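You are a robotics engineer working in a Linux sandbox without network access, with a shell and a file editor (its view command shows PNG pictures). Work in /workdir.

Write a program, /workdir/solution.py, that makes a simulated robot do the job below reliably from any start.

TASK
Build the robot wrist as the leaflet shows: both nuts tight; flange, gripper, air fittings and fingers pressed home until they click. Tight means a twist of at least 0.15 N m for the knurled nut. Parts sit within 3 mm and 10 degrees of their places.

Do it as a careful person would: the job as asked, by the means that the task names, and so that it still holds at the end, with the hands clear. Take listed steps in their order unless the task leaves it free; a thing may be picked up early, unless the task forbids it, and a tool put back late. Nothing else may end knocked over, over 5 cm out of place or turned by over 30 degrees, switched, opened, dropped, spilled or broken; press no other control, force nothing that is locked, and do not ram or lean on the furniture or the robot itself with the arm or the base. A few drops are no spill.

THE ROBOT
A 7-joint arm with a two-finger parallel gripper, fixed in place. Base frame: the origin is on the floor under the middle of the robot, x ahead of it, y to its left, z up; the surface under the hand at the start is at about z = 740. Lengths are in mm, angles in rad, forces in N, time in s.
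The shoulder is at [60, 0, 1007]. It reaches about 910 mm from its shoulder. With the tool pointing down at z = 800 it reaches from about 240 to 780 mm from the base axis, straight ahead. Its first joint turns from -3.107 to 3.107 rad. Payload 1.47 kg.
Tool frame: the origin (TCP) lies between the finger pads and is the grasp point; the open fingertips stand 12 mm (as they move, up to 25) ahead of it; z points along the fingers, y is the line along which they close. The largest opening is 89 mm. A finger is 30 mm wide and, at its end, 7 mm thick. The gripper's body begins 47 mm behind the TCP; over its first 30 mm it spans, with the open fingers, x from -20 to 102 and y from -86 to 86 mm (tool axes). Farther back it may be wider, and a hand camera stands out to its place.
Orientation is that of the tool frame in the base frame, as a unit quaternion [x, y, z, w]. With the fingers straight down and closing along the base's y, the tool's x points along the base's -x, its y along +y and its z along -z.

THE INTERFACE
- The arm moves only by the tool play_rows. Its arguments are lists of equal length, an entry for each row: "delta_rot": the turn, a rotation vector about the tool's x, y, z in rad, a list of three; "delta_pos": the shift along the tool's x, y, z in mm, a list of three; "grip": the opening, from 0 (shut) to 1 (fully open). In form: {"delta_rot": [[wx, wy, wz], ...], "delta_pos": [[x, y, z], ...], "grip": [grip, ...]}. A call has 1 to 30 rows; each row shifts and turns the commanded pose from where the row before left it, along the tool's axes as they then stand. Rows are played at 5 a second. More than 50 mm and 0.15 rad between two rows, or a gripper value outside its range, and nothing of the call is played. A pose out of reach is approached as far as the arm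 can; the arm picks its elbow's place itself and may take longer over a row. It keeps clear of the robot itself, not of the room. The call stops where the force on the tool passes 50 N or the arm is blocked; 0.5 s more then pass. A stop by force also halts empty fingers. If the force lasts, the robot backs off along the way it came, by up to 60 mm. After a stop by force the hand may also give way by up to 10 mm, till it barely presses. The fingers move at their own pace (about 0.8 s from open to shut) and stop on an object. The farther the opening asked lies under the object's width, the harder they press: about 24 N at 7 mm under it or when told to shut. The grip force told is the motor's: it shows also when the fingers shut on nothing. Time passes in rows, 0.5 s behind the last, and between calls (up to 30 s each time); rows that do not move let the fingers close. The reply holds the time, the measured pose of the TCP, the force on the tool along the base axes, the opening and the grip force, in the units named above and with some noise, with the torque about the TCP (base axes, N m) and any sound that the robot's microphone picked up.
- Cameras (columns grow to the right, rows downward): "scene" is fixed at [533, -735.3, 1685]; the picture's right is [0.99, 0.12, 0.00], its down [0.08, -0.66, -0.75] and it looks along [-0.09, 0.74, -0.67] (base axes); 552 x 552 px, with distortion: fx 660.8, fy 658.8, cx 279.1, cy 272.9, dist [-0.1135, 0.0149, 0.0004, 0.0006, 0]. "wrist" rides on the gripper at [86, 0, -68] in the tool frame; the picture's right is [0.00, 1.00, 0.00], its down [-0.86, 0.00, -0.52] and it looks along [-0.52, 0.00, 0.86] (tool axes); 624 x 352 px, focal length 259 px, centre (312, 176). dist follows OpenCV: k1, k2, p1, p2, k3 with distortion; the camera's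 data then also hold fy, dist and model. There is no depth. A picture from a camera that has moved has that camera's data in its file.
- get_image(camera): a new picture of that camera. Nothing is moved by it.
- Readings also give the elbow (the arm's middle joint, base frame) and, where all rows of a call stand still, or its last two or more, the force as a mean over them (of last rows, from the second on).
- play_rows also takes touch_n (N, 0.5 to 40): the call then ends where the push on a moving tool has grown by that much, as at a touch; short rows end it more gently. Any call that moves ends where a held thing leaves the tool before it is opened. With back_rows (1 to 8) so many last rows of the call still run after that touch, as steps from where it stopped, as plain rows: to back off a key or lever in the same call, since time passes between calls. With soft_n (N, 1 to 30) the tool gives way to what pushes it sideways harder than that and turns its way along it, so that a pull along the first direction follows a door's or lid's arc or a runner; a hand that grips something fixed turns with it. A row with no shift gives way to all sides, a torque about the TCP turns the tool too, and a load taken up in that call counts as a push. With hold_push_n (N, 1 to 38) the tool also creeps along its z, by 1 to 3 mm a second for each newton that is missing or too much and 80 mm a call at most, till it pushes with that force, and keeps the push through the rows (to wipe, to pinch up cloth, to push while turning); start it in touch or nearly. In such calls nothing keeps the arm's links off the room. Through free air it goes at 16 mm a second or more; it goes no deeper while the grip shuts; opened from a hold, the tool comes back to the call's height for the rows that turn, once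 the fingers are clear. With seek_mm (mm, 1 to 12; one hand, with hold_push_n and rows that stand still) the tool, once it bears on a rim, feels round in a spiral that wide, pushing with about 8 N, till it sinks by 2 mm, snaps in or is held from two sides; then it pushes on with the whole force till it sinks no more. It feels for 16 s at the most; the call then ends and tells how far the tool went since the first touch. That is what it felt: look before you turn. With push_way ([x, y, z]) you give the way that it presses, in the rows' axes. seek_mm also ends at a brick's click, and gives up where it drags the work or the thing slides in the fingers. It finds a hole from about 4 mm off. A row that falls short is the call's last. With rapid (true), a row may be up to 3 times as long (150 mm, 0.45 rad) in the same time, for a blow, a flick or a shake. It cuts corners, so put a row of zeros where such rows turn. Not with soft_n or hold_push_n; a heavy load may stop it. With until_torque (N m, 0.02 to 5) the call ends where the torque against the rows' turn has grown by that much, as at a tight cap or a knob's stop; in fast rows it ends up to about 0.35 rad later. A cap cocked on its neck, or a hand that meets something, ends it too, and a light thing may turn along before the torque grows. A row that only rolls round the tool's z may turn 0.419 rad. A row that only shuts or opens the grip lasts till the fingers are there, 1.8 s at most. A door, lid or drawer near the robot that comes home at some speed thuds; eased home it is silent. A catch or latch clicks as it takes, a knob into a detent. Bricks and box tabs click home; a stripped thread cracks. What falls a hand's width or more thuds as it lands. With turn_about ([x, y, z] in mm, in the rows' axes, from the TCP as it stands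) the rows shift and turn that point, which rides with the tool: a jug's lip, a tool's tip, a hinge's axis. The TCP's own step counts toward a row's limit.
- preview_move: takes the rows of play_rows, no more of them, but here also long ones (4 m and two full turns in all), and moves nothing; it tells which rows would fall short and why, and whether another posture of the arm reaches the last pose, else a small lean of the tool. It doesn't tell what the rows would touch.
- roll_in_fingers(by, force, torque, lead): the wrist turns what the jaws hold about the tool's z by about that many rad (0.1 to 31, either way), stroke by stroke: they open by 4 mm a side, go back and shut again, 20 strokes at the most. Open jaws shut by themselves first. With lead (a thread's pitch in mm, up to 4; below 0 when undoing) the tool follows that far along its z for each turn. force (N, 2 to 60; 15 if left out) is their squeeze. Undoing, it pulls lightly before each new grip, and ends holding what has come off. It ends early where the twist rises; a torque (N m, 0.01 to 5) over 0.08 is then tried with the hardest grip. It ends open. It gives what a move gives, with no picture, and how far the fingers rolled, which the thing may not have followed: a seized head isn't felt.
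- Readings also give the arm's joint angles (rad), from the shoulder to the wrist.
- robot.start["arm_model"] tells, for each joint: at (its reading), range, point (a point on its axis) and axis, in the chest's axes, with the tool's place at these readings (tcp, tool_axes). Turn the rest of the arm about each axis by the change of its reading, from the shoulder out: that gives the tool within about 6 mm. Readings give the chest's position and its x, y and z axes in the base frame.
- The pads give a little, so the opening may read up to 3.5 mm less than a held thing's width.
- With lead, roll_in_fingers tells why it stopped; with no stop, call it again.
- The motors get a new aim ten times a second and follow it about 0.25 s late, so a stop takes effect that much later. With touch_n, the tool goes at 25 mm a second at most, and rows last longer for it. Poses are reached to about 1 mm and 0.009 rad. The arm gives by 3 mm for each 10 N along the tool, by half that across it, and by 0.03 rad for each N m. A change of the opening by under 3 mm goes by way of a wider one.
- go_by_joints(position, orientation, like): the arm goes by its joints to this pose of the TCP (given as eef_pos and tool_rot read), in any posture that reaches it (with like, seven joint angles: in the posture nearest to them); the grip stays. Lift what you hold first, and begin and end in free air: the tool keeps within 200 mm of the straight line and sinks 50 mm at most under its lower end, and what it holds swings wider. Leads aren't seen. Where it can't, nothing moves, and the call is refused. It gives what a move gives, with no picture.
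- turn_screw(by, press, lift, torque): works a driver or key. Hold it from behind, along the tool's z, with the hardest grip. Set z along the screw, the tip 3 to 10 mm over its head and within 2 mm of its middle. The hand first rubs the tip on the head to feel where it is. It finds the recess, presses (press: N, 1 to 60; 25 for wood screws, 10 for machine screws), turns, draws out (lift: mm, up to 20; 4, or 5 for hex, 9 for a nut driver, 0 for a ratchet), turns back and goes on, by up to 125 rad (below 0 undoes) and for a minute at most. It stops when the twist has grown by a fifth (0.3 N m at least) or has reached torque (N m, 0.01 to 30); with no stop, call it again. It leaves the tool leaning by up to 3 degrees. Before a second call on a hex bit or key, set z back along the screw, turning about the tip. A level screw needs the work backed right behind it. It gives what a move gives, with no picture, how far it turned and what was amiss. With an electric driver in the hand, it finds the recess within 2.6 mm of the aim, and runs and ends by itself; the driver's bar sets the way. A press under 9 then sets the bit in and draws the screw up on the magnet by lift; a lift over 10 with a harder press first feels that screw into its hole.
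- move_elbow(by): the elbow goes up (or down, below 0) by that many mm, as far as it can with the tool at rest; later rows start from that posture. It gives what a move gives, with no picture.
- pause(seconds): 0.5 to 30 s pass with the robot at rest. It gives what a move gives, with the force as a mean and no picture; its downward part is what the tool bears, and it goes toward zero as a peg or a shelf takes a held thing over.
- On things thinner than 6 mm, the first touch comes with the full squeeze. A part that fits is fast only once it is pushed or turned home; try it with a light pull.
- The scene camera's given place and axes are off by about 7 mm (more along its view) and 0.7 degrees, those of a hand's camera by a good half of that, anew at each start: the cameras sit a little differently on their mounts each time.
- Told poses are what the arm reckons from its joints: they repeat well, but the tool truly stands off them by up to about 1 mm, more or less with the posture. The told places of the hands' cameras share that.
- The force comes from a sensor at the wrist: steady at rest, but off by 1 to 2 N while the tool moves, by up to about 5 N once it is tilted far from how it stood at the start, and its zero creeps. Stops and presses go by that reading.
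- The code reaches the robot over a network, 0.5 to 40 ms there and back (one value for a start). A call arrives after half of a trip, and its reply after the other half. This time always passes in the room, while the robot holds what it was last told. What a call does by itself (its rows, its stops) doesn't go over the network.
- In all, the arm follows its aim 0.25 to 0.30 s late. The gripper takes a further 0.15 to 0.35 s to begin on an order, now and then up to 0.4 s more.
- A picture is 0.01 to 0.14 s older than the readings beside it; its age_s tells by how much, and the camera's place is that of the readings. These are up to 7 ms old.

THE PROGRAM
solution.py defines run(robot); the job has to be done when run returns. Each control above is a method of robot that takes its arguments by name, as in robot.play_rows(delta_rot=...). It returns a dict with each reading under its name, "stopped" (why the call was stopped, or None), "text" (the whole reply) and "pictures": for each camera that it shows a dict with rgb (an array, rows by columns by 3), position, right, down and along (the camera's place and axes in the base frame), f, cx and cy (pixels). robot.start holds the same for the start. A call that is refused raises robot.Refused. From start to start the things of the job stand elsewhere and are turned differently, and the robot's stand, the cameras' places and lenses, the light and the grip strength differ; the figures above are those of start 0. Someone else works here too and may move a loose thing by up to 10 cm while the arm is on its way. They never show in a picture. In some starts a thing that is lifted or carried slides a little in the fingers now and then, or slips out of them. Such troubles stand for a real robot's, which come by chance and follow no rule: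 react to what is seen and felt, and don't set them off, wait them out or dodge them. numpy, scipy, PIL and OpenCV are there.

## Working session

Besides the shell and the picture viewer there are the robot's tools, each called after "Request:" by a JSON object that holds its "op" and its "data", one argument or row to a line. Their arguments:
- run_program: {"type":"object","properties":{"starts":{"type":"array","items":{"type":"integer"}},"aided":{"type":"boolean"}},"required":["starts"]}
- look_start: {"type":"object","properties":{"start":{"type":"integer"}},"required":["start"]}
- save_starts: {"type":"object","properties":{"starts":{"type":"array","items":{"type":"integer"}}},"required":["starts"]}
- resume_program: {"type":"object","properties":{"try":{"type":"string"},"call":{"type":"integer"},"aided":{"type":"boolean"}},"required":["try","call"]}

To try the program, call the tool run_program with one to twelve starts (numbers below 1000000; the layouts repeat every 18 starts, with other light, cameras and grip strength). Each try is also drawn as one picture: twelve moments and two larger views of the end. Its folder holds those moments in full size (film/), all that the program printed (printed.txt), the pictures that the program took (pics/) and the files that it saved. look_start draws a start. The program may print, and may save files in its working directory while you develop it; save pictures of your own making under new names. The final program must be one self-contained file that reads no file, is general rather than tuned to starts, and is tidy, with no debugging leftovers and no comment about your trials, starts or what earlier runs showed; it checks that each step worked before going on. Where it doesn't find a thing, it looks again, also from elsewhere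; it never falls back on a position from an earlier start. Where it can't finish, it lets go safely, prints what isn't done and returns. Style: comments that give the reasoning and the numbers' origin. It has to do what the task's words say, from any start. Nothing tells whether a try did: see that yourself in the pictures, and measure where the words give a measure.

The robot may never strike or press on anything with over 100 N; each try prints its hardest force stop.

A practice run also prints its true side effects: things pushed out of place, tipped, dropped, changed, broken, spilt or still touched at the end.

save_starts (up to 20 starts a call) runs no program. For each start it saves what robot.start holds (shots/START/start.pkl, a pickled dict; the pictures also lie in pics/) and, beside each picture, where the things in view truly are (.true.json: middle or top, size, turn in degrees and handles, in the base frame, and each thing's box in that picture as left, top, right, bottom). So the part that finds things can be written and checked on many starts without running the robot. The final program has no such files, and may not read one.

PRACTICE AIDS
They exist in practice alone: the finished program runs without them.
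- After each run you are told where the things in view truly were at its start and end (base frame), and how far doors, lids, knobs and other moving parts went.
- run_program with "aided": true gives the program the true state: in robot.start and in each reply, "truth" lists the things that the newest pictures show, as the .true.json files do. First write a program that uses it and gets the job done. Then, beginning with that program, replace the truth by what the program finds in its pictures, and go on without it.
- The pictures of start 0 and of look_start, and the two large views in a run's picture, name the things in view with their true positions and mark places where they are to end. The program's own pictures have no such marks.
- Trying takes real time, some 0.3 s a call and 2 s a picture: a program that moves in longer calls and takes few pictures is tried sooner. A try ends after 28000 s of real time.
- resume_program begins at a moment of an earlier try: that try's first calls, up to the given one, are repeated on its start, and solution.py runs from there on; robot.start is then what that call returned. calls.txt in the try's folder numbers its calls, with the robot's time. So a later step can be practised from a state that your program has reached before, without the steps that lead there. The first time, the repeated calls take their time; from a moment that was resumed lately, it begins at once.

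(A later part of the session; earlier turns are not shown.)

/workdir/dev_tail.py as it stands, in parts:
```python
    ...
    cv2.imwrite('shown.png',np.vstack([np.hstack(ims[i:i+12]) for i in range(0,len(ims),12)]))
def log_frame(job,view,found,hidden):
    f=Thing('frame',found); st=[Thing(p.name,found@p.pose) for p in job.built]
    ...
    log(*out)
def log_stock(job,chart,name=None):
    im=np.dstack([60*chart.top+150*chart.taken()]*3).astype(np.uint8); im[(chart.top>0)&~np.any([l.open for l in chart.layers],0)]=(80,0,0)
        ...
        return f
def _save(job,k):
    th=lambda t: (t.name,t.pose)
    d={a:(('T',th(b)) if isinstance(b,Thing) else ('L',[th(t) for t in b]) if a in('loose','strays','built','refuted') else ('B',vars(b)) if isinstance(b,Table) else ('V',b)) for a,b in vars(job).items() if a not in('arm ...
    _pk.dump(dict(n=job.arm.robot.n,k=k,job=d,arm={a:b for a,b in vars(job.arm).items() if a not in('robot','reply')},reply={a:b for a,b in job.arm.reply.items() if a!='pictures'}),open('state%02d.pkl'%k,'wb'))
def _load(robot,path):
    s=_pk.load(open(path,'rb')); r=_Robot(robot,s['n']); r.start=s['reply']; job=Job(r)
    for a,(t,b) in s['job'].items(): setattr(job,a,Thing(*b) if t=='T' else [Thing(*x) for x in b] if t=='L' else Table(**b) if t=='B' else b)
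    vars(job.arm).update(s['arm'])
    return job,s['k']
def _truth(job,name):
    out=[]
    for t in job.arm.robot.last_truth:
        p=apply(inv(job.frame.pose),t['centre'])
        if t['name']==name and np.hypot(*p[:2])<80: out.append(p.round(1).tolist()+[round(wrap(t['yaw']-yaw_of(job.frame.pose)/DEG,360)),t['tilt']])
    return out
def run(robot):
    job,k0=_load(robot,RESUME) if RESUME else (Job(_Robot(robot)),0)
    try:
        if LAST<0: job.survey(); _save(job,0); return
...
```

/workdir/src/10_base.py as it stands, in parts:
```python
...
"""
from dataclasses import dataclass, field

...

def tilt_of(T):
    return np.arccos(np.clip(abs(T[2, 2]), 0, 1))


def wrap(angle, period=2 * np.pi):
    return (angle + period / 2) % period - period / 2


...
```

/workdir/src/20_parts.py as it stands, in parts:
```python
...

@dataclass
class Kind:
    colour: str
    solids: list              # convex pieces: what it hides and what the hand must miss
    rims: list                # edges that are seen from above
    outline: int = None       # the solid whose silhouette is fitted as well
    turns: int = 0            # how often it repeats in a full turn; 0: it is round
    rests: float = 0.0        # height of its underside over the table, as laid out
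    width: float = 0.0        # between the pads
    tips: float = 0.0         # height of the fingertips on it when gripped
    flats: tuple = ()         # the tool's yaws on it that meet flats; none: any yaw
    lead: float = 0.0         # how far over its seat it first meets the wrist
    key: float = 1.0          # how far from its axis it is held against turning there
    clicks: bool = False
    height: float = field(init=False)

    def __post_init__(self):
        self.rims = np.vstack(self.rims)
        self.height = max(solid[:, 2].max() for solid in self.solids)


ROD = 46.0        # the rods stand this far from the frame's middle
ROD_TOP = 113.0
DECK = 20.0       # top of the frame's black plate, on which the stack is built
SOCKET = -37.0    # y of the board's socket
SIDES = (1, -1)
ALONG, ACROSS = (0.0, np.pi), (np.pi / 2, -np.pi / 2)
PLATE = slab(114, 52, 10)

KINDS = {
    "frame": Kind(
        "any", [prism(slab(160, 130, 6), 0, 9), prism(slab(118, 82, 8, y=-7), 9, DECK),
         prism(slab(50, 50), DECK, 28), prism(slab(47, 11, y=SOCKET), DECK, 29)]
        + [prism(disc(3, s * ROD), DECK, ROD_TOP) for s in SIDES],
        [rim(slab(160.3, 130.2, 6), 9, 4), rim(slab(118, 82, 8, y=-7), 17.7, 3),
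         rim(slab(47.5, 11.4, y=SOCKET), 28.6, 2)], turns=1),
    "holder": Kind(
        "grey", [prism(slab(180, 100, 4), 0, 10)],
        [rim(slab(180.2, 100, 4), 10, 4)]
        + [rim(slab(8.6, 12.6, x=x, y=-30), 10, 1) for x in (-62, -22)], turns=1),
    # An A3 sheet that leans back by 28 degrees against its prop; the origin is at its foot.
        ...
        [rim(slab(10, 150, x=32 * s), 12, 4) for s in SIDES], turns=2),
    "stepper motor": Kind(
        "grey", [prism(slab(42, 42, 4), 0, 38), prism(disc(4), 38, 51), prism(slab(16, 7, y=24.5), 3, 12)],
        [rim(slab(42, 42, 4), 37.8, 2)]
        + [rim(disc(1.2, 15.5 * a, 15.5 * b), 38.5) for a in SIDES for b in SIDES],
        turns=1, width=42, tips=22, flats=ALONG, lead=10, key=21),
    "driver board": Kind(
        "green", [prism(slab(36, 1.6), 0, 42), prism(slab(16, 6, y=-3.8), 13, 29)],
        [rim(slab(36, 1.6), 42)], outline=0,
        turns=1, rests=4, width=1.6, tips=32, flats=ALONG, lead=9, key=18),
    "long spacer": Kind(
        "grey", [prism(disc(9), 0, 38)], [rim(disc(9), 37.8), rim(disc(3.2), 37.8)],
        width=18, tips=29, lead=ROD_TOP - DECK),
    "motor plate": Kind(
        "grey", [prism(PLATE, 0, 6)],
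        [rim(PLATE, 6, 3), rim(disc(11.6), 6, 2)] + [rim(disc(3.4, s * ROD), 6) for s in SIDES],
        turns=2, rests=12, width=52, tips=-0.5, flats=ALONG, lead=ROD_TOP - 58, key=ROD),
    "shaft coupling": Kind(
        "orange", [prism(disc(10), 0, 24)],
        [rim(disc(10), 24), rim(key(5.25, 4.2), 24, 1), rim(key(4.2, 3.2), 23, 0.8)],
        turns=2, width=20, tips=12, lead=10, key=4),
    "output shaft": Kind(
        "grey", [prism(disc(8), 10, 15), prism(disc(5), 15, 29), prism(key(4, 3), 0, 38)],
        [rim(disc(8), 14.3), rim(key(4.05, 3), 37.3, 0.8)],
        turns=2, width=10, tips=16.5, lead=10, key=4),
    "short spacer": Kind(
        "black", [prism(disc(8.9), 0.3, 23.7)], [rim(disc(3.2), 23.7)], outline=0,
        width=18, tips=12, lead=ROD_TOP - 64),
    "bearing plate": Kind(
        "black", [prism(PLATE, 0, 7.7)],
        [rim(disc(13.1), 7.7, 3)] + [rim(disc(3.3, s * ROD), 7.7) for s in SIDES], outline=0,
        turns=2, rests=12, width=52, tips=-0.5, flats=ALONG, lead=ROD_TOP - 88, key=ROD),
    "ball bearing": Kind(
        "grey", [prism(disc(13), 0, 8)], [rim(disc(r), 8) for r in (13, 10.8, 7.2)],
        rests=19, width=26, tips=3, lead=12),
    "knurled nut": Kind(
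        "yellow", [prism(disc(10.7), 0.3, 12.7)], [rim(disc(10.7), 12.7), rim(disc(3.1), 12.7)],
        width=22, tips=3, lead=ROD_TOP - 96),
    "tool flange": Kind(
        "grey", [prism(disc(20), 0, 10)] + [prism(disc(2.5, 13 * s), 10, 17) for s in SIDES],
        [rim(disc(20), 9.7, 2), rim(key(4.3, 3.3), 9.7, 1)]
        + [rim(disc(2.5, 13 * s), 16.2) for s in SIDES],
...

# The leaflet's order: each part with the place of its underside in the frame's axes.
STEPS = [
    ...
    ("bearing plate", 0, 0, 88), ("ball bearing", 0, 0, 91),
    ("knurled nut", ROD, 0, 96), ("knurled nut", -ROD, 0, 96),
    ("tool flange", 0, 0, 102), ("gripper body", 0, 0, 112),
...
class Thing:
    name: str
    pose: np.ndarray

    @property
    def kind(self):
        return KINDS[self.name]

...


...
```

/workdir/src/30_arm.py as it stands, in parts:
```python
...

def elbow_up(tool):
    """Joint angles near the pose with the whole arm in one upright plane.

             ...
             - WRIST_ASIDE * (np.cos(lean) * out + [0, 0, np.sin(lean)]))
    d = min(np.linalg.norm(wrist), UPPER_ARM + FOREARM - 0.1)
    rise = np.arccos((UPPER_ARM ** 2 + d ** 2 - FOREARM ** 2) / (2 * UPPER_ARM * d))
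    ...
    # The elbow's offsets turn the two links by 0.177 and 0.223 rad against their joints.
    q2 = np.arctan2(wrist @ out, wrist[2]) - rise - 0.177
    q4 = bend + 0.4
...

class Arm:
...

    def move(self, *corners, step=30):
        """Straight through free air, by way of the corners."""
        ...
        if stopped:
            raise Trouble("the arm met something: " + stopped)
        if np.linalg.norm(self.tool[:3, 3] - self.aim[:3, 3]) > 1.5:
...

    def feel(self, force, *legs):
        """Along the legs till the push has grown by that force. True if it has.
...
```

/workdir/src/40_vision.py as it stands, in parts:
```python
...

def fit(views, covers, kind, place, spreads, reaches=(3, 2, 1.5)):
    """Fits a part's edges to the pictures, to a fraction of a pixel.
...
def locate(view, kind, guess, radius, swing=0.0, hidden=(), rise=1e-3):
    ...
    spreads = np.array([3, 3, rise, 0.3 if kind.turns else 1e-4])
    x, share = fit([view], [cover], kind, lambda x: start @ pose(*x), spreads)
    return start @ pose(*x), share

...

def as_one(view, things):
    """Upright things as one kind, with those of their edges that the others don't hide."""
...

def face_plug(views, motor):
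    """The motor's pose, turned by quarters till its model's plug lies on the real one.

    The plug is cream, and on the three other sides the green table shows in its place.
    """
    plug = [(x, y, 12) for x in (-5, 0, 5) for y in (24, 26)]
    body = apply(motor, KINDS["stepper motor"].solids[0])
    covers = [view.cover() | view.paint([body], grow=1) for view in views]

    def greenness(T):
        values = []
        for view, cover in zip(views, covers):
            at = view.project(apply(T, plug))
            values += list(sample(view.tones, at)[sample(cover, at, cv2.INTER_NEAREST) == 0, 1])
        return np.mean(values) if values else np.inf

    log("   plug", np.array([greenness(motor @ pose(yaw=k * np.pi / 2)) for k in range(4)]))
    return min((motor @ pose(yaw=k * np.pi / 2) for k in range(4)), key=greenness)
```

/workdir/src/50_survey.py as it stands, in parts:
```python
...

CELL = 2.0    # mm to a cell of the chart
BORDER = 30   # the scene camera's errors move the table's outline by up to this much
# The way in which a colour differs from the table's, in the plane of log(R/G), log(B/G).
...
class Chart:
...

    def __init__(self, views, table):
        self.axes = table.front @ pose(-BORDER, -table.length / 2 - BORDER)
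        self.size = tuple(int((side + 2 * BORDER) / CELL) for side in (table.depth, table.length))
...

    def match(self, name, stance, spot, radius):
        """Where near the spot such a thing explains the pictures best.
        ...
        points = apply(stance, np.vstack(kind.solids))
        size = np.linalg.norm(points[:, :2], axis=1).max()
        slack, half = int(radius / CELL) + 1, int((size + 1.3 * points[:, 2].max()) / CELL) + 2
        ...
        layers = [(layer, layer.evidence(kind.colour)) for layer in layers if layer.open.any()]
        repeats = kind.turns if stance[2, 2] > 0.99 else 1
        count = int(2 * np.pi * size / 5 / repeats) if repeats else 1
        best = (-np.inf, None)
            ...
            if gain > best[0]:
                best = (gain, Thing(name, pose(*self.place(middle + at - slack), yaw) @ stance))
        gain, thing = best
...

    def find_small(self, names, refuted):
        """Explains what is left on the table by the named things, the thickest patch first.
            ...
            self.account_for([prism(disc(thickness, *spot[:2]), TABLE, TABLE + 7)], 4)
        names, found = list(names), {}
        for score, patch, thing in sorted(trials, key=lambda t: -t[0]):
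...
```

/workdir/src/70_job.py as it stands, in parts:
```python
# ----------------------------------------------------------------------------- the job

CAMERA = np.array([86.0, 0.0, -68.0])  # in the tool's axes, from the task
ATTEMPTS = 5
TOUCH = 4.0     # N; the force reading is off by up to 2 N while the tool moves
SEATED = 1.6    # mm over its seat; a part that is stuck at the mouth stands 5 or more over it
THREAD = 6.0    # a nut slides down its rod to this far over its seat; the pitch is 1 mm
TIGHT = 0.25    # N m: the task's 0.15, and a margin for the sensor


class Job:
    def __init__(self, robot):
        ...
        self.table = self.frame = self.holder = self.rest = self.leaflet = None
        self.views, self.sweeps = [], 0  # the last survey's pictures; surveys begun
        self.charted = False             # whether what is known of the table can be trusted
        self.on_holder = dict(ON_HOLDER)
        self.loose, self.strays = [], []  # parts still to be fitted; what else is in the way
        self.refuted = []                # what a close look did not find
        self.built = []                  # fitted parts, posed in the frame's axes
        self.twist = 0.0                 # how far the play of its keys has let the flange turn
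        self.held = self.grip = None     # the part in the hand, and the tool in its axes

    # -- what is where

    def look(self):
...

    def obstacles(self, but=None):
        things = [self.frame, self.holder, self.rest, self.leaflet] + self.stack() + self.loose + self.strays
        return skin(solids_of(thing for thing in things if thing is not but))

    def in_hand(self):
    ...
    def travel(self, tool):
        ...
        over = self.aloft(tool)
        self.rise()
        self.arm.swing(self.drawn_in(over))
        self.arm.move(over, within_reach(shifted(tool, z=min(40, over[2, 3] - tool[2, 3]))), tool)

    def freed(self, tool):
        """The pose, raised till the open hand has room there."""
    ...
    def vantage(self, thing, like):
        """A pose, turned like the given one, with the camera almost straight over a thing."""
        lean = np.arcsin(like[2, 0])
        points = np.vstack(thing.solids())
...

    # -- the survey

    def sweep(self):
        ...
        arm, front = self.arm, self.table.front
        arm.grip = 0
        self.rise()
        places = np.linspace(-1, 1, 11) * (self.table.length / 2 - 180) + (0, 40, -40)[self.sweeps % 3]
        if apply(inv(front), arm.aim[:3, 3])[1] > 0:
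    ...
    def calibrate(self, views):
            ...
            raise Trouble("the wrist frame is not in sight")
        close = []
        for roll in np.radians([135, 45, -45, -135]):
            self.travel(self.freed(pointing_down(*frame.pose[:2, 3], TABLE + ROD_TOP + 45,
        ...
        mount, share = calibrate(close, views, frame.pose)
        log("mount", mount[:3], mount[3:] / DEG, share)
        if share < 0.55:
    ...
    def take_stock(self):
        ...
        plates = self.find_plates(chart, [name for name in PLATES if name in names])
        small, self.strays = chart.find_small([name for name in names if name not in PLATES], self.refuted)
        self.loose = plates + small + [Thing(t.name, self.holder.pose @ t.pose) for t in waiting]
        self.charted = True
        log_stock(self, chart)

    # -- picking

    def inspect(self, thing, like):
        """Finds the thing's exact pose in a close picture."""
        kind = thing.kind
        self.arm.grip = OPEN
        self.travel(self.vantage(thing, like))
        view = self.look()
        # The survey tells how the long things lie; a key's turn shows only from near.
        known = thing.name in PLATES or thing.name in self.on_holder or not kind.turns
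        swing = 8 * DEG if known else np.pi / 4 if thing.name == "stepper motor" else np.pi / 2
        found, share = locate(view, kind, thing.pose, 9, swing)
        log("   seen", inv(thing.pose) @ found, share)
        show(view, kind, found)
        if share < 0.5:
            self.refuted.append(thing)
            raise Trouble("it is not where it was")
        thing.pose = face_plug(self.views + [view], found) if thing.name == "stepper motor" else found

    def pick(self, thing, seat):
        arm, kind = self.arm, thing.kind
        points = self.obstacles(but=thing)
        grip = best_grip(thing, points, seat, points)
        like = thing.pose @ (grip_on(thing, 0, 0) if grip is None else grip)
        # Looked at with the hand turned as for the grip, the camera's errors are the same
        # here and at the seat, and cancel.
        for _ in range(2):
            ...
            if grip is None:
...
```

```bash
cd /workdir && python3 - <<'E'
import pickle
s=pickle.load(open('shots/0/start.pkl','rb'))
for j in s['arm_model']['joints'] if 'joints' in s['arm_model'] else s['arm_model'].items(): print(j)
from sw import *
for t in truth(0):
    if t['name'] in('wrist parts holder','air fitting','gripper finger','ball bearing'): print(t)
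for n in range(1,9):
    st=pickle.load(open(f'runs/020_start{n}/state00.pkl','rb')); T=st['job']['table'][1]; f=T['front']; print(n,f[:2,3].round(),np.degrees(np.arctan2(f[1,0],f[0,0])).round(),round(T['depth']),round(T['length']),(f[:2,3]@f[:2,0]).round())
E
```

```text
('at', [1.1383, -0.52849, -0.46862, 1.98758, -0.23195, 1.63241, -2.43002])
('range', [[-3.05433, 3.05433], [-2.02458, 2.05949], [-3.05433, 3.05433], [-0.05236, 3.15905], [-3.05433, 3.05433], [-1.65806, 3.10669], [-3.05433, 3.05433]])
('point', [[60.0, 0.0, 0.0], [60.0, 0.0, 0.0], [-1.9, -134.2, 253.0], [36.6, -107.4, 276.6], [303.4, 99.5, 373.1], [303.4, 99.5, 373.1], [361.1, 149.0, 276.2]])
('axis', [[0.0, 0.0, 1.0], [-0.908, 0.4191, 0.0], [-0.2113, -0.4579, 0.8635], [-0.6466, 0.728, 0.2278], [0.7558, 0.6519, 0.0619], [-0.653, 0.7573, -0.0018], [0.0014, -0.0011, -1.0]])
('slides', [False, False, False, False, False, False, False])
('tcp', [361.3, 148.8, 126.4])
('tool_axes', [[-1.0, 0.0, -0.0014], [0.0, 1.0, -0.0011], [0.0014, -0.0011, -1.0]])
{'name': 'ball bearing', 'centre': [373.0, 486.0, 763.0], 'size': [26.0, 26.0, 8.0], 'yaw': -45.0, 'tilt': 0, 'foot_top_z': [759.0, 767.0]}
1 [310.  85.] 45.0 710 1208 281.0
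2 [291. 113.] 45.0 711 1124 286.0
3 [431. 128.] 45.0 712 1209 394.0
4 [264. 248.] 46.0 711 1198 362.0
5 [282. 129.] 45.0 708 1205 290.0
6 [295. 254.] 45.0 706 1209 388.0
7 [257. 272.] 45.0 705 1204 374.0
8 [316. 152.] 46.0 700 1203 328.0
```

```bash
cd /workdir && python3 - <<'E'
p='src/20_parts.py'; s=open(p).read()
a=s.index('@dataclass\nclass Kind'); b=s.index('ROD = 46.0')
s=s[:a]+'''@dataclass
class Fall:
    """A way in which a part can lie on the table."""
    width: float              # between the pads
    pinch: float              # where along the part the lower corner of the fingers goes
    spin: float = 0.0         # its turn about its own axis: at 0 its +x side is down
    dip: float = 0.0          # how its top end slopes down
    ground: float = 0.0       # height of what the fingertips must stay over


@dataclass
class Kind:
    colour: str
    solids: list              # convex pieces: what it hides and what the hand must miss
    rims: list                # edges that are seen from above
    outline: int = None       # the solid whose silhouette is fitted as well
    turns: int = 0            # how often it repeats in a full turn; 0: it is round
    rests: float = 0.0        # height of its underside over the table, as laid out
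    width: float = 0.0        # between the pads
    tips: float = 0.0         # how far down it the fingertips go: as far as its seat lets them
    flats: tuple = ()         # the tool's yaws on it that meet flats; none: any yaw
    lead: float = 0.0         # how far over its seat it first meets the wrist
    sunk: float = -np.inf     # how far its seat lies under the face on which the fingers land
    key: float = 1.0          # how far from its axis it is held against turning there
    pierced: bool = False     # a rod or a shaft stands out of it there
    clicks: bool = False
    falls: tuple = ()
    height: float = field(init=False)

    def __post_init__(self):
        self.rims = np.vstack(self.rims)
        self.height = max(solid[:, 2].max() for solid in self.solids)

    def lying(self, fall):
        """Its pose when it lies over the origin with its top end toward +x."""
        T = turn([0, np.pi / 2 + fall.dip, 0]) @ pose(z=-self.height / 2, yaw=fall.spin)
        return shifted(T, z=-apply(T, np.vstack(self.solids))[:, 2].min())


'''+s[b:]
a=s.index('    "stepper motor": Kind('); b=s.index('# The leaflet\'s order')
s=s[:a]+'''    "stepper motor": Kind(
        "grey", [prism(slab(42, 42, 4), 0, 38), prism(disc(4), 38, 51),
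                 prism(slab(16, 7, y=24.5), 3, 12)],
        [rim(slab(42, 42, 4), 37.8, 2)]
        + [rim(disc(1.2, 15.5 * a, 15.5 * b), 38.5) for a in SIDES for b in SIDES],
        turns=1, width=42, tips=14.5, flats=ALONG, lead=10, key=21,
        falls=(Fall(42, 30), Fall(42, 30, np.pi / 2), Fall(42, 30, np.pi))),
    "driver board": Kind(
        "green", [prism(slab(36, 1.6), 0, 42), prism(slab(16, 6, y=-3.8), 13, 29)],
        [rim(slab(36, 1.6), 42)], outline=0,
        turns=1, rests=4, width=1.6, tips=31, flats=ALONG, lead=9, key=18,
        falls=(Fall(16, 21, -np.pi / 2, ground=1.6), Fall(36, 26, np.pi / 2))),
    "long spacer": Kind(
        "grey", [prism(disc(9), 0, 38)], [rim(disc(9), 37.8), rim(disc(3.2), 37.8)],
        width=18, tips=26, lead=ROD_TOP - DECK, pierced=True, falls=(Fall(18, 22),)),
    "motor plate": Kind(
        "grey", [prism(PLATE, 0, 6)],
        [rim(PLATE, 6, 3), rim(disc(11.6), 6, 2)] + [rim(disc(3.4, s * ROD), 6) for s in SIDES],
        turns=2, rests=12, width=52, tips=-0.5, flats=ALONG, lead=ROD_TOP - 58, key=ROD,
        pierced=True),
    "shaft coupling": Kind(
        "orange", [prism(disc(10), 0, 24)], [rim(disc(10), 24), rim(key(5.25, 4.2), 24, 0.6)],
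        turns=2, width=20, tips=7.5, lead=10, key=4, falls=(Fall(20, 18),)),
    # Fallen, the shaft rests on its collar and on its top end.
    "output shaft": Kind(
        "grey", [prism(disc(8), 10, 15), prism(disc(5), 15, 29), prism(key(4, 3), 0, 38)],
        [rim(disc(8), 14.3), rim(key(4.05, 3), 37.3, 0.5)],
        turns=2, width=10, tips=16.5, lead=10, key=4, falls=(Fall(10, 23, dip=12 * DEG),)),
    "short spacer": Kind(
        "black", [prism(disc(8.9), 0.3, 23.7)], [rim(disc(3.2), 23.7)], outline=0,
        width=18, tips=4, lead=ROD_TOP - 64, pierced=True, falls=(Fall(18, 18),)),
    "bearing plate": Kind(
        "black", [prism(PLATE, 0, 7.7)],
        [rim(disc(13.1), 7.7, 3)] + [rim(disc(3.3, s * ROD), 7.7) for s in SIDES], outline=0,
        turns=2, rests=12, width=52, tips=-7, flats=ALONG, lead=ROD_TOP - 88, key=ROD,
        pierced=True),
    "ball bearing": Kind(
        "grey", [prism(disc(13), 0, 8)], [rim(disc(r), 8) for r in (13, 10.8, 7.2)],
        rests=19, width=26, tips=-2, lead=20, sunk=5, pierced=True),
    "knurled nut": Kind(
        "yellow", [prism(disc(10.7), 0.3, 12.7)], [rim(disc(10.7), 12.7), rim(disc(3.1), 12.7)],
        width=22, tips=2, lead=ROD_TOP - 102, pierced=True, falls=(Fall(22, 13),)),
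    "tool flange": Kind(
        "grey", [prism(disc(20), 0, 10)] + [prism(disc(2.5, 13 * s), 10, 17) for s in SIDES],
        [rim(disc(20), 9.7, 2), rim(key(4.3, 3.3), 9.7, 1)]
        + [rim(disc(2.5, 13 * s), 16.2) for s in SIDES],
        turns=2, width=40, tips=0, lead=9, key=4, clicks=True),
    "gripper body": Kind(
        "red", [prism(slab(56, 46, 5), 0.3, 29.5)],
        [rim(slab(7.9, 11.7, x=19 * s), 29.6) for s in SIDES]
        + [rim(disc(2.3, y=14 * s), 29.5) for s in SIDES], outline=0,
        turns=2, width=46, tips=6, flats=ALONG, lead=7, key=13, clicks=True),
    "air fitting": Kind(
        "blue", [prism(disc(6), 6, 16.5), prism(disc(4.7), 16.5, 21), prism(disc(2.3), 0, 6)],
        [rim(disc(1.7), 21.3), rim(disc(4.7), 20.3)], outline=0,
        width=12, tips=8.5, lead=6, clicks=True, falls=(Fall(12, 14),)),
    "gripper finger": Kind(
        "red", [prism(slab(12, 18, 1.3), 9, 40.5), prism(slab(8, 12), 0, 42)],
        [rim(slab(12, 17.6, 1.4), 40.3)], outline=0,
        turns=2, width=18, tips=25, flats=ALONG, lead=8, key=6, clicks=True,
        falls=(Fall(18, 24), Fall(12, 22, np.pi / 2))),
}

'''+s[b:]
s=s.replace('''"grey", [prism(slab(180, 100, 4), 0, 10)],''','''"grey", [prism(slab(180, 100, 4), 0, 10), prism(disc(8, 62, 30), 10, 26)],''')
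s=s.replace('''("knurled nut", ROD, 0, 96), ("knurled nut", -ROD, 0, 96),''','''("knurled nut", ROD, 0, 96 + THREAD), ("knurled nut", -ROD, 0, 96 + THREAD),''')
s=s.replace('''SIDES = (1, -1)''','''THREAD = 6.0      # a nut slides down its rod to this far over the plate; the pitch is 1 mm
SIDES = (1, -1)''')
s=s.replace('''    pose: np.ndarray

    @property''','''    pose: np.ndarray
    fall: Fall = None      # how it lies, if it doesn't stand
    ground: float = TABLE  # height of the face around it

    @property''')
open(p,'w').write(s)

p='src/10_base.py'; s=open(p).read()
s=s.replace('''def wrap(''','''def at_height(T, z):
    return shifted(T, z=z - T[2, 3])


def wrap(''')
s=s.replace('''def tilt_of(T):
    return np.arccos(np.clip(abs(T[2, 2]), 0, 1))
''','''def lean_of(tool):
    return np.arcsin(tool[2, 0])
''')
open(p,'w').write(s)

p='src/30_arm.py'; s=open(p).read()
a=s.index('def elbow_up'); b=s.index('    d = min(np.linalg.norm(wrist)')
s=s[:a]+'''def wrist_of(tool):
    """Where the wrist is with the whole arm in one upright plane, and the tool's lean in it."""
    out = pose(yaw=bearing_of(tool))[:3, 0]
    lean = np.arcsin(tool[:3, 2] @ out)
    aside = np.cos(lean) * out + [0, 0, np.sin(lean)]
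    return tool[:3, 3] - WRIST_BEHIND * tool[:3, 2] - WRIST_ASIDE * aside, lean


def elbow_up(tool):
    """Joint angles near the pose, with the elbow far from the things on the table."""
    b, (wrist, lean) = bearing_of(tool), wrist_of(tool)
    wrist = apply(pose(yaw=-b), wrist - SHOULDER)
'''+s[b:]
s=s.replace("q2 = np.arctan2(wrist @ out, wrist[2])","q2 = np.arctan2(wrist[0], wrist[2])")
a=s.index('    def move(self'); b=s.index('    def feel(')
s=s[:a]+'''    def move(self, *corners, step=30, halts=1):
        """Straight through free air by way of the corners, with so many still rows at each."""
        path, start = [], self.aim
        for corner in corners:
            path += self.line(start, corner, step) + [corner] * halts
            start = corner
        stopped = self.play(path)
        if not stopped and self.missed(start) > 1.5:
            self.aim = self.tool.copy()
            stopped = self.play(self.line(self.aim, start, step) + [start])
        if stopped or self.missed(start) > 3.5:
            self.aim = self.tool.copy()
            raise Trouble("the arm stopped on its way: " + (stopped or "it fell short"))

    def missed(self, tool):
        return np.linalg.norm(self.tool[:3, 3] - tool[:3, 3])

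'''+s[b:]
s=s.replace('raise Trouble("the arm met something: " + stopped)','raise Trouble("the arm stopped on its way: " + stopped)')
open(p,'w').write(s)

p='src/40_vision.py'; s=open(p).read()
s=s.replace('''    x, share = fit([view], [cover], kind, lambda x: start @ pose(*x), spreads)
    return start @ pose(*x), share''','''    x, share = fit([view], [cover], kind, lambda x: start @ pose(*x), spreads)
    return start @ pose(*x), share''')
s=s.replace("spreads, reaches=(3, 2, 1.5)):","spreads, reaches=(3, 2, 1.5, 1.5, 1.5)):")
a=s.index('def as_one')
s=s[:a]+'''def face_plug(views, motor):
    """The motor's pose, turned by quarters till its model's plug lies on the real one.

    The plug is cream, and on the other sides the green table shows in its place. If it
    is on none of the sides in view, it is on the hidden one.
    """
    plug = [(x, y, 12) for x in (-5, 0, 5) for y in (24, 26)]
    body = apply(motor, KINDS["stepper motor"].solids[0])
    covers = [view.cover() | view.paint([body], grow=1) for view in views]
    sides, greens = [motor @ pose(yaw=k * np.pi / 2) for k in range(4)], []
    for T in sides:
        values = []
        for view, cover in zip(views, covers):
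            at = view.project(apply(T, plug))
            values += list(sample(view.tones, at)[sample(cover, at, cv2.INTER_NEAREST) == 0, 1])
        greens.append(np.median(values) if len(values) > 2 else np.nan)
    log("   plug", np.array(greens))
    return sides[np.argmin(np.nan_to_num(greens, nan=0.65 * np.nanmax(greens + [0])))]


'''
open(p,'w').write(s)

p='src/50_survey.py'; s=open(p).read()
s=s.replace('CELL = 2.0    # mm to a cell of the chart\n','')
s=s.replace('    def __init__(self, views, table):\n','    def __init__(self, views, table, grain=2.0):\n        self.grain = grain  # mm to a cell\n')
s=s.replace('CELL','self.grain')
a=s.index('    def match(self'); b=s.index('        size = np.linalg.norm(points[:, :2]')
s=s[:a]+'''    def match(self, name, fall, spot, radius):
        """Where near the spot such a thing, standing or fallen, explains the pictures best.

        Gives the evidence that it covers, how sure that is (0 to 1), and the thing. It is
        sure where three pictures or more show its shape filled and bare table round it.
        """
        kind = KINDS[name]
        stance = kind.lying(fall) if fall else pose()
        points = apply(stance, np.vstack(kind.solids))
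'''+s[b:]
s=s.replace('''        repeats = kind.turns if stance[2, 2] > 0.99 else 1
        count = int(2 * np.pi * size / 5 / repeats) if repeats else 1''','''        repeats = 1 if fall else kind.turns
        count = int(2 * np.pi * size / (2.5 * self.grain) / repeats) if repeats else 1''')
s=s.replace("Thing(name, pose(*self.place(middle + at - slack), yaw) @ stance))","Thing(name, pose(*self.place(middle + at - slack), yaw) @ stance, fall))")
a=s.index('    def find_small(self'); b=s.index('        names, found = list(names), {}')
s=s[:a]+'''    def find_small(self, names, before, refuted):
        """Explains what is left on the table by the named things, the thickest patch first.

        Gives the things that it found, and the best guesses at the patches left over.
        What stood there before comes first, and what a close look has refuted last.
        Only where nothing stood before can something have fallen.
        """
        trials, guesses = [], []
        for patch in range(len(names) + 20):
            depth = cv2.distanceTransform(self.taken(), cv2.DIST_L2, 5) * self.grain
            _, thickness, _, cell = cv2.minMaxLoc(depth)
            if thickness < 3:
                break
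            spot, matches = self.place(cell), []
            known = [old.name for old in before if apart(old.pose, pose(*spot)) < 12]
            for name in sorted(set(names)):
                kind = KINDS[name]
                size = np.abs(np.vstack(kind.solids)[:, :2]).max()
                if 0.5 * thickness < size < 6 * thickness:
                    matches += [self.match(name, fall, spot, 8 + 0.8 * size)
                                for fall in (None,) + (kind.falls if before and not known else ())]
            matches = [(gain * share, share, thing) for gain, share, thing in matches if share > 0.18]
            if matches:
                most, surety, thing = max(matches, key=lambda m: m[0])
                for worth, share, t in matches:
                    doubts = sum(old.name == t.name and apart(old.pose, t.pose) < 12 for old in refuted)
                    trust = (2 if t.name in known else 1) / (1 + 1.5 * doubts)
                    trials.append((trust * share * worth / most, patch, t))
                if surety > 0.4:
                    guesses.append((patch, thing))
                self.account_for(thing.solids(), 12 if thickness > 20 else 6)
            self.account_for([prism(disc(thickness, *spot[:2]), TABLE, TABLE + 7)], 4)
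'''+s[b:]
open(p,'w').write(s)
E
cat > src/60_plan.py <<'E'
# ----------------------------------------------------------------- choosing grips and ways

GAPE = 16.0     # how much wider than a part the fingers come down around it
LET_GO = 4.0    # and how much they open to leave it
SLIDE = 11.0    # a carried part may hang this much lower in the fingers than it was gripped
BERTH = 20.0    # what hand and load keep from other things on their way


def skin(solids):
    """Points on the solids' upper edges and sides: the hand comes from above."""
    points = [np.zeros((0, 3))]
    for solid in solids:
        low, high = np.split(solid, 2)
        levels = np.arange(1, 0, -20 / max(20, np.linalg.norm(high[0] - low[0])))
        points += [along_loop(low + (high - low) * k, 5)[:, :3] for k in levels] + [low]
    return np.vstack(points)


def hand_boxes(openings):
    """The hand at each of the openings, as boxes that are open toward the arm.

    A row is x from, x to, y from, y to (on both sides) and the box's front end. The sizes
    are the task's and those seen in pictures.
    """
    boxes = [(-20, 20, 0, 70, -47), (62, 104, 0, 24, -47), (-42, 42, 0, 45, -77),
             (20, 70, 0, 10, -80)]
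    for opening in openings:
        tip, gap = tip_length(opening), opening / 2
        boxes += [(-15, 15, gap, gap + 7.5, tip), (-15, 15, gap, gap + 10, tip - 7),
                  (-15, 15, gap, gap + 13, tip - 17), (-16, 16, gap, gap + 20, tip - 30),
                  (-20, 20, gap, 60 + 0.6 * gap, tip - 50)]
    return np.array(boxes)


def hand_points(openings):
    return np.array([(x, side * y, z) for x0, x1, y0, y1, z in hand_boxes(openings)
                     for x in np.linspace(x0, x1, 3) for y in np.linspace(y0, y1, 3)
                     for side in SIDES])


def clearance(tool, openings, points):
    """The hand's least distance to the points; below 0 if it meets them or the table."""
    x0, x1, y0, y1, z1 = hand_boxes(openings).T
    if tool[2, 3] + min((x * tool[2, 0] + z1 * tool[2, 2]).min() for x in (x0, x1)) < TABLE + 0.7:
        return -1.0
    p = apply(inv(tool), points)
    x, y, z = p[(np.hypot(p[:, 0], p[:, 1]) < 150) & (p[:, 2] < 60)].T[..., None]
    out = np.array([np.maximum(x0 - x, x - x1), np.maximum(y0 - abs(y), abs(y) - y1), z - z1])
    return (np.linalg.norm(np.maximum(out, 0), axis=0) + np.minimum(out.max(0), 0)).min(initial=50)


def grip_on(thing, yaw, lean):
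    """The tool's pose in a standing part's axes.

    A leaning finger dips with one corner, so the part is then taken nearer to that corner.
    """
    kind = thing.kind
    corner = np.clip(lean / (30 * DEG), -1, 1) * (0 if thing.name in PLATES else 9)
    dip = (15 - abs(corner)) * abs(np.sin(lean))
    tips = max(kind.tips, thing.ground + 1.5 - thing.pose[2, 3]) + dip
    return pointing_down(0, 0, tips, yaw, lean) @ pose(corner, 0, -tip_length(kind.width))


def awkwardness(tool, headroom, openings, points):
    """The cost of working in this pose and up to headroom over it; infinite if it can't be."""
    if abs(roll_of(tool)) > ROLL_LIMIT or min(spare_reach(shifted(tool, z=h))
                                              for h in (0, headroom)) < 3:
        return np.inf
    room = clearance(tool, openings, points)
    if room < 0.5:
        return np.inf
    return 40 / (1 + min(room, 20)) + 0.3 * roll_of(tool) ** 2


def short_of_seat(kind, grip):
    """How far over its seat a part is let go, so that the fingertips miss the seat's rim."""
    tips = apply(grip, [(x, 0, tip_length(kind.width)) for x in (-15, 15)])[:, 2].min()
    return max(0.0, kind.sunk + 1 - tips)


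def best_landing(kind, grip, seat, points):
    """The cheapest of the tool poses that bring a held part to its seat, with its cost."""
    count, short = kind.turns or 24, short_of_seat(kind, grip)
    tools = [seat @ pose(yaw=2 * np.pi * k / count) @ grip for k in range(count)]
    costs = [awkwardness(shifted(tool, z=short), kind.lead + SLIDE,
                         (kind.width, kind.width + LET_GO), points) for tool in tools]
    return min(costs), tools[int(np.argmin(costs))]


def best_grip(thing, seat, points):
    """The grip that leaves most room where the thing stands and at its seat.

    The hand leans only as far as the arm's reach makes it. None if there is no such grip.
    """
    kind = thing.kind
    yaws = kind.flats or np.arange(24) * np.pi / 12 + bearing_of(thing.pose) - yaw_of(thing.pose)
    best = (np.inf, None)
    for size in np.arange(0, 41, 4) * DEG:
        if best[0] < size / DEG:
            break
        for lean in {size, -size}:
            at_seat = None
            for yaw in yaws:
                grip = grip_on(thing, yaw, lean)
                cost = size / DEG + awkwardness(thing.pose @ grip, 30,
                                                (kind.width, kind.width + GAPE), points)
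                if cost < best[0]:
                    if kind.turns or at_seat is None:
                        at_seat = best_landing(kind, grip, seat, points)[0]
                    best = min(best, (cost + at_seat, grip), key=lambda pair: pair[0])
    return best[1]


def low_route(start, end, outline, points, table):
    """Poses from over the start to over the end, for the outline given in the tool's axes.

    The route bows round the things on the table where that saves climbing over them: a
    part that slips then falls a short way, onto bare table, and can be picked up again.
    """
    def cells(p):
        return tuple(np.moveaxis(np.clip(np.int32(p[..., :2] / 4 + 300), 0, 599), -1, 0))

    relief = np.full((600, 600), TABLE, np.float32)
    np.maximum.at(relief, cells(points), points[:, 2])
    relief = cv2.dilate(relief, cv2.getStructuringElement(cv2.MORPH_ELLIPSE, (int(BERTH / 2) + 1,) * 2))
    first, last = (np.r_[T[:2, 3], roll_of(T), lean_of(T)] for T in (start, end))
    way = last - first
    count = int(max(apart(start, end) / 18, np.abs(way[2:]).max() / 0.09)) + 2
    best = (np.inf, None)
    for bow in np.array([0, 0.1, -0.1, 0.2, -0.2, 0.3, -0.3, 0.45, -0.45]):
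        tools = []
        for t in np.linspace(0, 1, count):
            x, y, roll, lean = first + t * way + bow * np.sin(np.pi * t) * np.array([-way[1], way[0], 0, 0])
            tools.append(within_reach(pointing_down(x, y, TABLE + 80, bearing_of(pose(x, y)) - roll, lean)))
        places = np.array([T[:3, 3] for T in tools])
        if bow and apply(inv(table.front), places[count // 4:-count // 4])[:, 0].min() < 40:
            continue  # too near the table's edge
        swept = np.array([apply(at_height(T, 0), outline) for T in tools])
        heights = (relief[cells(swept)] + BERTH - swept[..., 2]).max(1)
        heights[[0, -1]] = np.maximum(heights[[0, -1]], [start[2, 3], end[2, 3]])
        # It climbs no more steeply than 3 in 2, and each 25 mm of height doubles a step's cost.
        steps = np.r_[0, np.maximum(np.linalg.norm(np.diff(places, axis=0), axis=1), 8)]
        along = np.cumsum(steps)
        heights = (heights - 1.5 * np.abs(along - along[:, None])).max(1)
        cost = steps @ (1 + (heights + swept[..., 2].min(1) - TABLE - BERTH) / 25)
        if cost < best[0]:
            best = (cost, [within_reach(at_height(T, z)) for T, z in zip(tools, heights)])
    return best[1]


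def free_places(table):
    """Places on the table within easy reach, with x pointing away from the robot."""
    ahead = bearing_of(table.front @ pose(table.depth / 2))
    places = [pose(*SHOULDER[:2], TABLE, ahead + a * DEG) @ pose(r)
              for a in range(-75, 76, 3) for r in range(380, 621, 30)]
    inside = apply(inv(table.front), [T[:3, 3] for T in places])
    return [T for T, (x, y, _) in zip(places, inside) if x > 60 and abs(y) < table.length / 2 - 80]


E
python3 - <<'E'
p='/workdir/src/70_job.py'; s=open(p).read()
head=s[s.index('class Job:'):s.index('    # -- picking')]
head=head.replace('''        self.views, self.sweeps = [], 0  # the last survey's pictures; surveys begun
        self.charted = False             # whether what is known of the table can be trusted
        self.on_holder = dict(ON_HOLDER)
        self.loose, self.strays = [], []  # parts still to be fitted; what else is in the way
        self.refuted = []                # what a close look did not find
        self.built = []                  # fitted parts, posed in the frame's axes
        self.twist = 0.0                 # how far the play of its keys has let the flange turn
        self.held = self.grip = None     # the part in the hand, and the tool in its axes
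''','''        self.views, self.sweeps = [], 0   # the last survey's pictures; surveys begun
        self.charted = False              # whether what is known of the table can be trusted
        self.on_holder = dict(ON_HOLDER)
        self.loose, self.strays = [], []  # parts still to be fitted; what else is in the way
        self.moved = []                   # those that the last survey found in a new place
        self.refuted = []                 # what a close look did not find
        self.built = []                   # fitted parts, posed in the frame's axes
        self.offered = False              # whether the next one may be at its seat already
        self.twist = 0.0                  # how far the play of its keys has let the flange turn
        self.held = self.grip = None      # the part in the hand, and the tool in its axes
''')
head=head.replace('''        things = [self.frame, self.holder, self.rest, self.leaflet] + self.stack() + self.loose + self.strays
        return skin(solids_of(thing for thing in things if thing is not but))
''','''        return skin(solids_of(self.others(but)))
''').replace('''    def obstacles(self''','''    def others(self, but=None):
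        things = [self.frame, self.holder, self.rest, self.leaflet] + self.stack()
        return [thing for thing in things + self.loose + self.strays if thing is not but]

    def obstacles(self''')
head=head.replace('''    def freed(self''','''    def glide(self, tool):
        """Low over the table to the pose, at the 0.1 m/s or so at which a dropped part stays near."""
        arm, outline = self.arm, hand_points([self.arm.opening, self.arm.grip])
        if self.held:
            outline = np.vstack([outline, apply(inv(self.grip), skin(self.held.kind.solids))])
        route = low_route(arm.aim, tool, outline, self.obstacles(), self.table)
        lifted = at_height(arm.aim, min(route[0][2, 3], arm.aim[2, 3] + 30))
        log("      route", len(route), np.array([T[2, 3] - TABLE for T in route]).round().astype(int)[::3])
        arm.move(within_reach(lifted), *route, tool, halts=0)

    def freed(self''')
head=head.replace("lean = np.arcsin(like[2, 0])","lean = lean_of(like)")
head=head.replace('''    # -- the survey
''','''    def look_round(self, spot, height):
        """Pictures of a spot from four sides, with the open hand so high over it."""
        self.arm.grip, views = OPEN, []
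        for roll in np.radians([135, 45, -45, -135]) * np.copysign(1, roll_of(self.arm.aim)):
            tool = pointing_down(*spot[:2, 3], TABLE + height, bearing_of(spot) - roll)
            self.travel(self.freed(tool))
            views.append(self.look())
        return views

    # -- the survey
''')
a=head.index('        close = []\n'); b=head.index('        log("mount"')
head=head[:a]+'''        mount, share = calibrate(self.look_round(frame.pose, ROD_TOP + 45), views, frame.pose)
'''+head[b:]
head=head.replace('''        arm.grip = 0
        self.rise()
''','''        self.rise()
        arm.grip = 0
''')
a=head.index('        small, self.strays ='); b=head.index('        self.charted = True')
head=head[:a]+'''        before = [thing for thing in self.loose if not thing.fall and thing not in self.moved]
        small, self.strays = chart.find_small([name for name in names if name not in PLATES],
                                              before, self.refuted)
        self.moved = [new for new in small if before and not any(
            old.name == new.name and apart(old.pose, new.pose) < 8 for old in before)]
        self.loose = plates + small + [Thing(t.name, self.holder.pose @ t.pose) for t in waiting]
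'''+head[b:]
new='''# ----------------------------------------------------------------------------- the job

CAMERA = np.array([86.0, 0.0, -68.0])  # in the tool's axes, from the task
ATTEMPTS = 6
TOUCH = 4.0     # N; the force reading is off by up to 2 N while the tool moves
SEATED = 1.6    # mm over its seat; a part that is stuck at the mouth stands 5 or more over it
TIGHT = 0.19    # N m: the task's 0.15 and a margin; the pads slip on a nut at about 0.24


'''+head+'''    # -- picking

    def inspect(self, thing, like, first):
        """Finds the thing's exact pose in a close picture."""
        kind, motor = thing.kind, thing.name == "stepper motor"
        self.arm.grip = OPEN
        tool = self.vantage(thing, like)
        self.travel(tool)
        view = self.look()
        # The survey tells how the long things lie; a key's turn shows only from near.
        known = thing.name in PLATES or thing.name in self.on_holder or not first
        swing = 8 * DEG if known else np.pi / 4 if motor else np.pi / 2
        found, share = locate(view, kind, thing.pose, 9, swing)
        log("   seen", inv(thing.pose) @ found, share)
        show(view, kind, found)
        if share < 0.5:
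            self.refuted.append(thing)
            raise Trouble("it is not where it was")
        if motor and not known:
            views = [view]
            for side in SIDES:
                self.glide(self.freed(tool @ pose(10, 40 * side)))
                views.append(self.look())
            found = face_plug(views, found)
        thing.pose = found

    def pick(self, thing, seat, turn_known=False):
        points = self.obstacles(but=thing)
        grip = best_grip(thing, seat, points)
        like = thing.pose @ (grip_on(thing, bearing_of(thing.pose) - yaw_of(thing.pose), 0)
                             if grip is None else grip)
        # Looked at with the hand turned as for the grip, the camera's errors are the same
        # here and at the seat, and cancel.
        for first in (not turn_known, False):
            self.inspect(thing, like, first)
            grip = best_grip(thing, seat, points)
            if grip is None:
                raise Trouble("there is no room to grip it")
            turned, like = rotvec_of(inv(like) @ thing.pose @ grip), thing.pose @ grip
            if np.linalg.norm(turned) < 35 * DEG:
                break
        log("   grip: lean", lean_of(like) / DEG, "roll", roll_of(like) / DEG, "room", clearance(like, (thing.kind.width, thing.kind.width + GAPE), points))
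        self.take(thing, like, thing.kind.width, bool(thing.kind.flats))
        self.on_holder.pop(thing.name, None)

    def come_down(self, tool, thing, opening):
        """Brings the open fingers down around a part."""
        arm = self.arm
        arm.grip = opening
        tips = apply(tool, hand_points([opening]))[:, 2].min()
        self.glide(within_reach(shifted(tool, z=np.vstack(thing.solids())[:, 2].max() + 8 - tips)))
        if arm.feel(TOUCH, (tool, 3)) and arm.missed(tool) > 1.5:
            raise Trouble("the fingers met something on their way down")

    def take(self, thing, tool, width, squared):
        """Grips the thing. The pads centre it, and square it if it has flats or lies."""
        arm = self.arm
        self.come_down(tool, thing, width + GAPE)
        arm.fingers(0)
        log("   gripped", arm.opening, arm.reply["grasp_force"], arm.force, inv(tool) @ arm.tool)
        # The pads give by up to 3.5 mm.
        if not max(0.6, width - 3.5) < arm.opening < width + 2:
            raise Trouble(f"the fingers shut to {arm.opening} mm")
        part = inv(arm.tool) @ thing.pose
        if squared and not thing.fall:
            part = part @ pose(yaw=wrap(yaw_of(inv(part)), np.pi))
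        part[1, 3] = 0
        self.held, self.grip = thing, inv(part)
        self.loose = [other for other in self.loose if other is not thing]

    def holding(self):
        """Shut on nothing, the fingers read 0."""
        return self.held is not None and self.arm.opening > 0.6

    def release(self, by=LET_GO):
        self.held = None
        self.arm.fingers(self.arm.opening + by)

    # -- fitting

    def refind_frame(self, view):
        """The frame stands loose, so it is measured anew before each part goes in."""
        frame, hidden = self.frame, solids_of([self.in_hand()] + self.stack())
        found, share = locate(view, frame.kind, frame.pose, 0, hidden=hidden)
        if share < 0.6:
            found, share = locate(view, frame.kind, frame.pose, 10, 6 * DEG, hidden)
        log("   frame", inv(frame.pose) @ found, share)
        if share < 0.5:
            raise Trouble("the wrist frame is not where it was")
        frame.pose = found

    def put(self, place):
        """Brings the held part to its place and leaves it there. True if it was felt to sit."""
        arm, kind = self.arm, self.held.kind
        cost, tool = best_landing(kind, self.grip, self.frame.pose @ place, self.obstacles())
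        log("   landing", cost, roll_of(tool) / DEG)
        goal = inv(self.frame.pose) @ tool @ inv(self.grip)
        # The hand stops short, so that the camera sees the frame past what it holds.
        aside = pose(yaw=yaw_of(tool))[:2, :2] @ [-45, 65 if self.held.name in PLATES else 0]
        self.glide(self.aloft(shifted(tool, *aside)))
        self.refind_frame(self.look())
        self.offered, latched = True, arm.latched
        height = self.insert(self.frame.pose @ goal, kind.lead, short_of_seat(kind, self.grip))
        # Much more than 14 N would push the part up between the pads.
        if arm.latched < latched + kind.clicks:
            self.push(14)
        self.release()
        return arm.latched > latched if kind.clicks else abs(height) < SEATED

    def over(self, seat):
        """How high the held part is over a seat, if it has not slid in the fingers."""
        if not self.holding():
            raise Trouble("it has slipped out of the fingers")
        return self.in_hand().pose[2, 3] - seat[2, 3]

    def lower(self, seat, lead, short=0.0):
        """Lowers the part till it touches, slowly at the mouth and at the seat."""
        tool = seat @ self.grip
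        now = self.arm.aim[2, 3] - tool[2, 3]
        legs = [(lead - 3, 1.2), (SLIDE, 4), (short or -3, 1.2)]
        self.arm.feel(TOUCH, *[(shifted(tool, z=z), step) for z, step in legs
                               if min(now, lead + SLIDE) > z >= (short or -3)])
        log("   touch", self.in_hand().pose[:3, 3] - seat[:3, 3], self.arm.force)
        return self.over(seat)

    def push(self, force, **options):
        down = -self.arm.aim[2, :3]
        self.arm.play([self.arm.aim] * 5, hold_push_n=force, push_way=down.tolist(), **options)
        log("   push", force, options, self.arm.force, extra(self.arm.reply))

    def insert(self, seat, lead, short=0.0):
        """Feels the held part in at the mouth of its seat and on down; gives its height then.

        A part may have slid down in the fingers, so one that stops high may yet be home.
        It is in for sure once it clicks or is well below the mouth.
        """
        arm, kind = self.arm, self.held.kind
        latched = arm.latched
        # If it won't go in, it is tried again turned by what moves its key by 0.5 mm.
        for shift in (0, 0.5, -0.5) if kind.turns else (0, 0):
            aim = seat @ pose(yaw=shift / kind.key)
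            above = within_reach(shifted(aim @ self.grip, z=lead + SLIDE))
            level = max(arm.aim[2, 3], above[2, 3])
            arm.move(*(within_reach(at_height(T, level)) for T in (arm.aim, above)), above, step=20)
            height = self.lower(aim, lead, short)
            while height > short + SEATED and arm.latched == latched:
                self.push(8, seek_mm=2.5)
                part, before, height = self.in_hand().pose, height, self.over(seat)
                log("      now", part[:3, 3] - seat[:3, 3])
                if height > before - 1.5 or apart(part, seat) > 3:
                    break
                if height > short + SEATED and arm.latched == latched:
                    height = self.lower(at_height(part, seat[2, 3]), lead, short)
            if arm.latched > latched or height < lead - 3 and apart(self.in_hand().pose, seat) < 3:
                return height
        raise Trouble(f"it stops {height:.0f} mm over its seat")

    def looks_fitted(self, part):
        """Whether a picture from above shows the part, posed in the frame's axes, in place."""
        arm, thing = self.arm, Thing(part.name, self.frame.pose @ part.pose)
        self.built.append(part)
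        try:
            arm.move(self.aloft(arm.aim))
            arm.grip = OPEN
            arm.move(self.aloft(self.vantage(thing, arm.aim)))
            view = self.look()
            self.refind_frame(view)
        finally:
            self.built.pop()
        found, share = locate(view, part.kind, self.frame.pose @ part.pose, 2, 8 * DEG)
        off = inv(self.frame.pose @ part.pose) @ found
        log("   fitted", off, share, "latched", arm.latched)
        show(view, part.kind, found)
        if part.name in ("tool flange", "gripper body") and share > 0.5:
            part.pose = part.pose @ pose(yaw=yaw_of(off))
        return share > 0.4 and apart(off, pose()) < 3

    def press(self, part):
        """Presses on the part with the fingertips; gives how high over its seat it stands."""
        arm, kind = self.arm, part.kind
        seat, opening = self.frame.pose @ part.pose, min(14, 0.55 * kind.width) * kind.pierced
        points = self.obstacles()
        tools = [seat @ pointing_down(0, 0, kind.height + tip_length(opening), yaw)
                 for yaw in (ALONG if kind.turns else np.arange(12) * np.pi / 6)]
        tool = min(tools, key=lambda T: (awkwardness(T, 20, [opening], points), abs(roll_of(T))))
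        arm.move(self.aloft(arm.aim))
        arm.grip = opening
        self.travel(shifted(tool, z=min(kind.lead, 25) + 6))
        clicks = sum(other.kind.clicks for other in self.built + [part])
        if arm.feel(TOUCH, (shifted(tool, z=-4), 1.5)):
            for force in (12, 25):
                if arm.latched < clicks or force < 20 and arm.tool[2, 3] > tool[2, 3] + SEATED:
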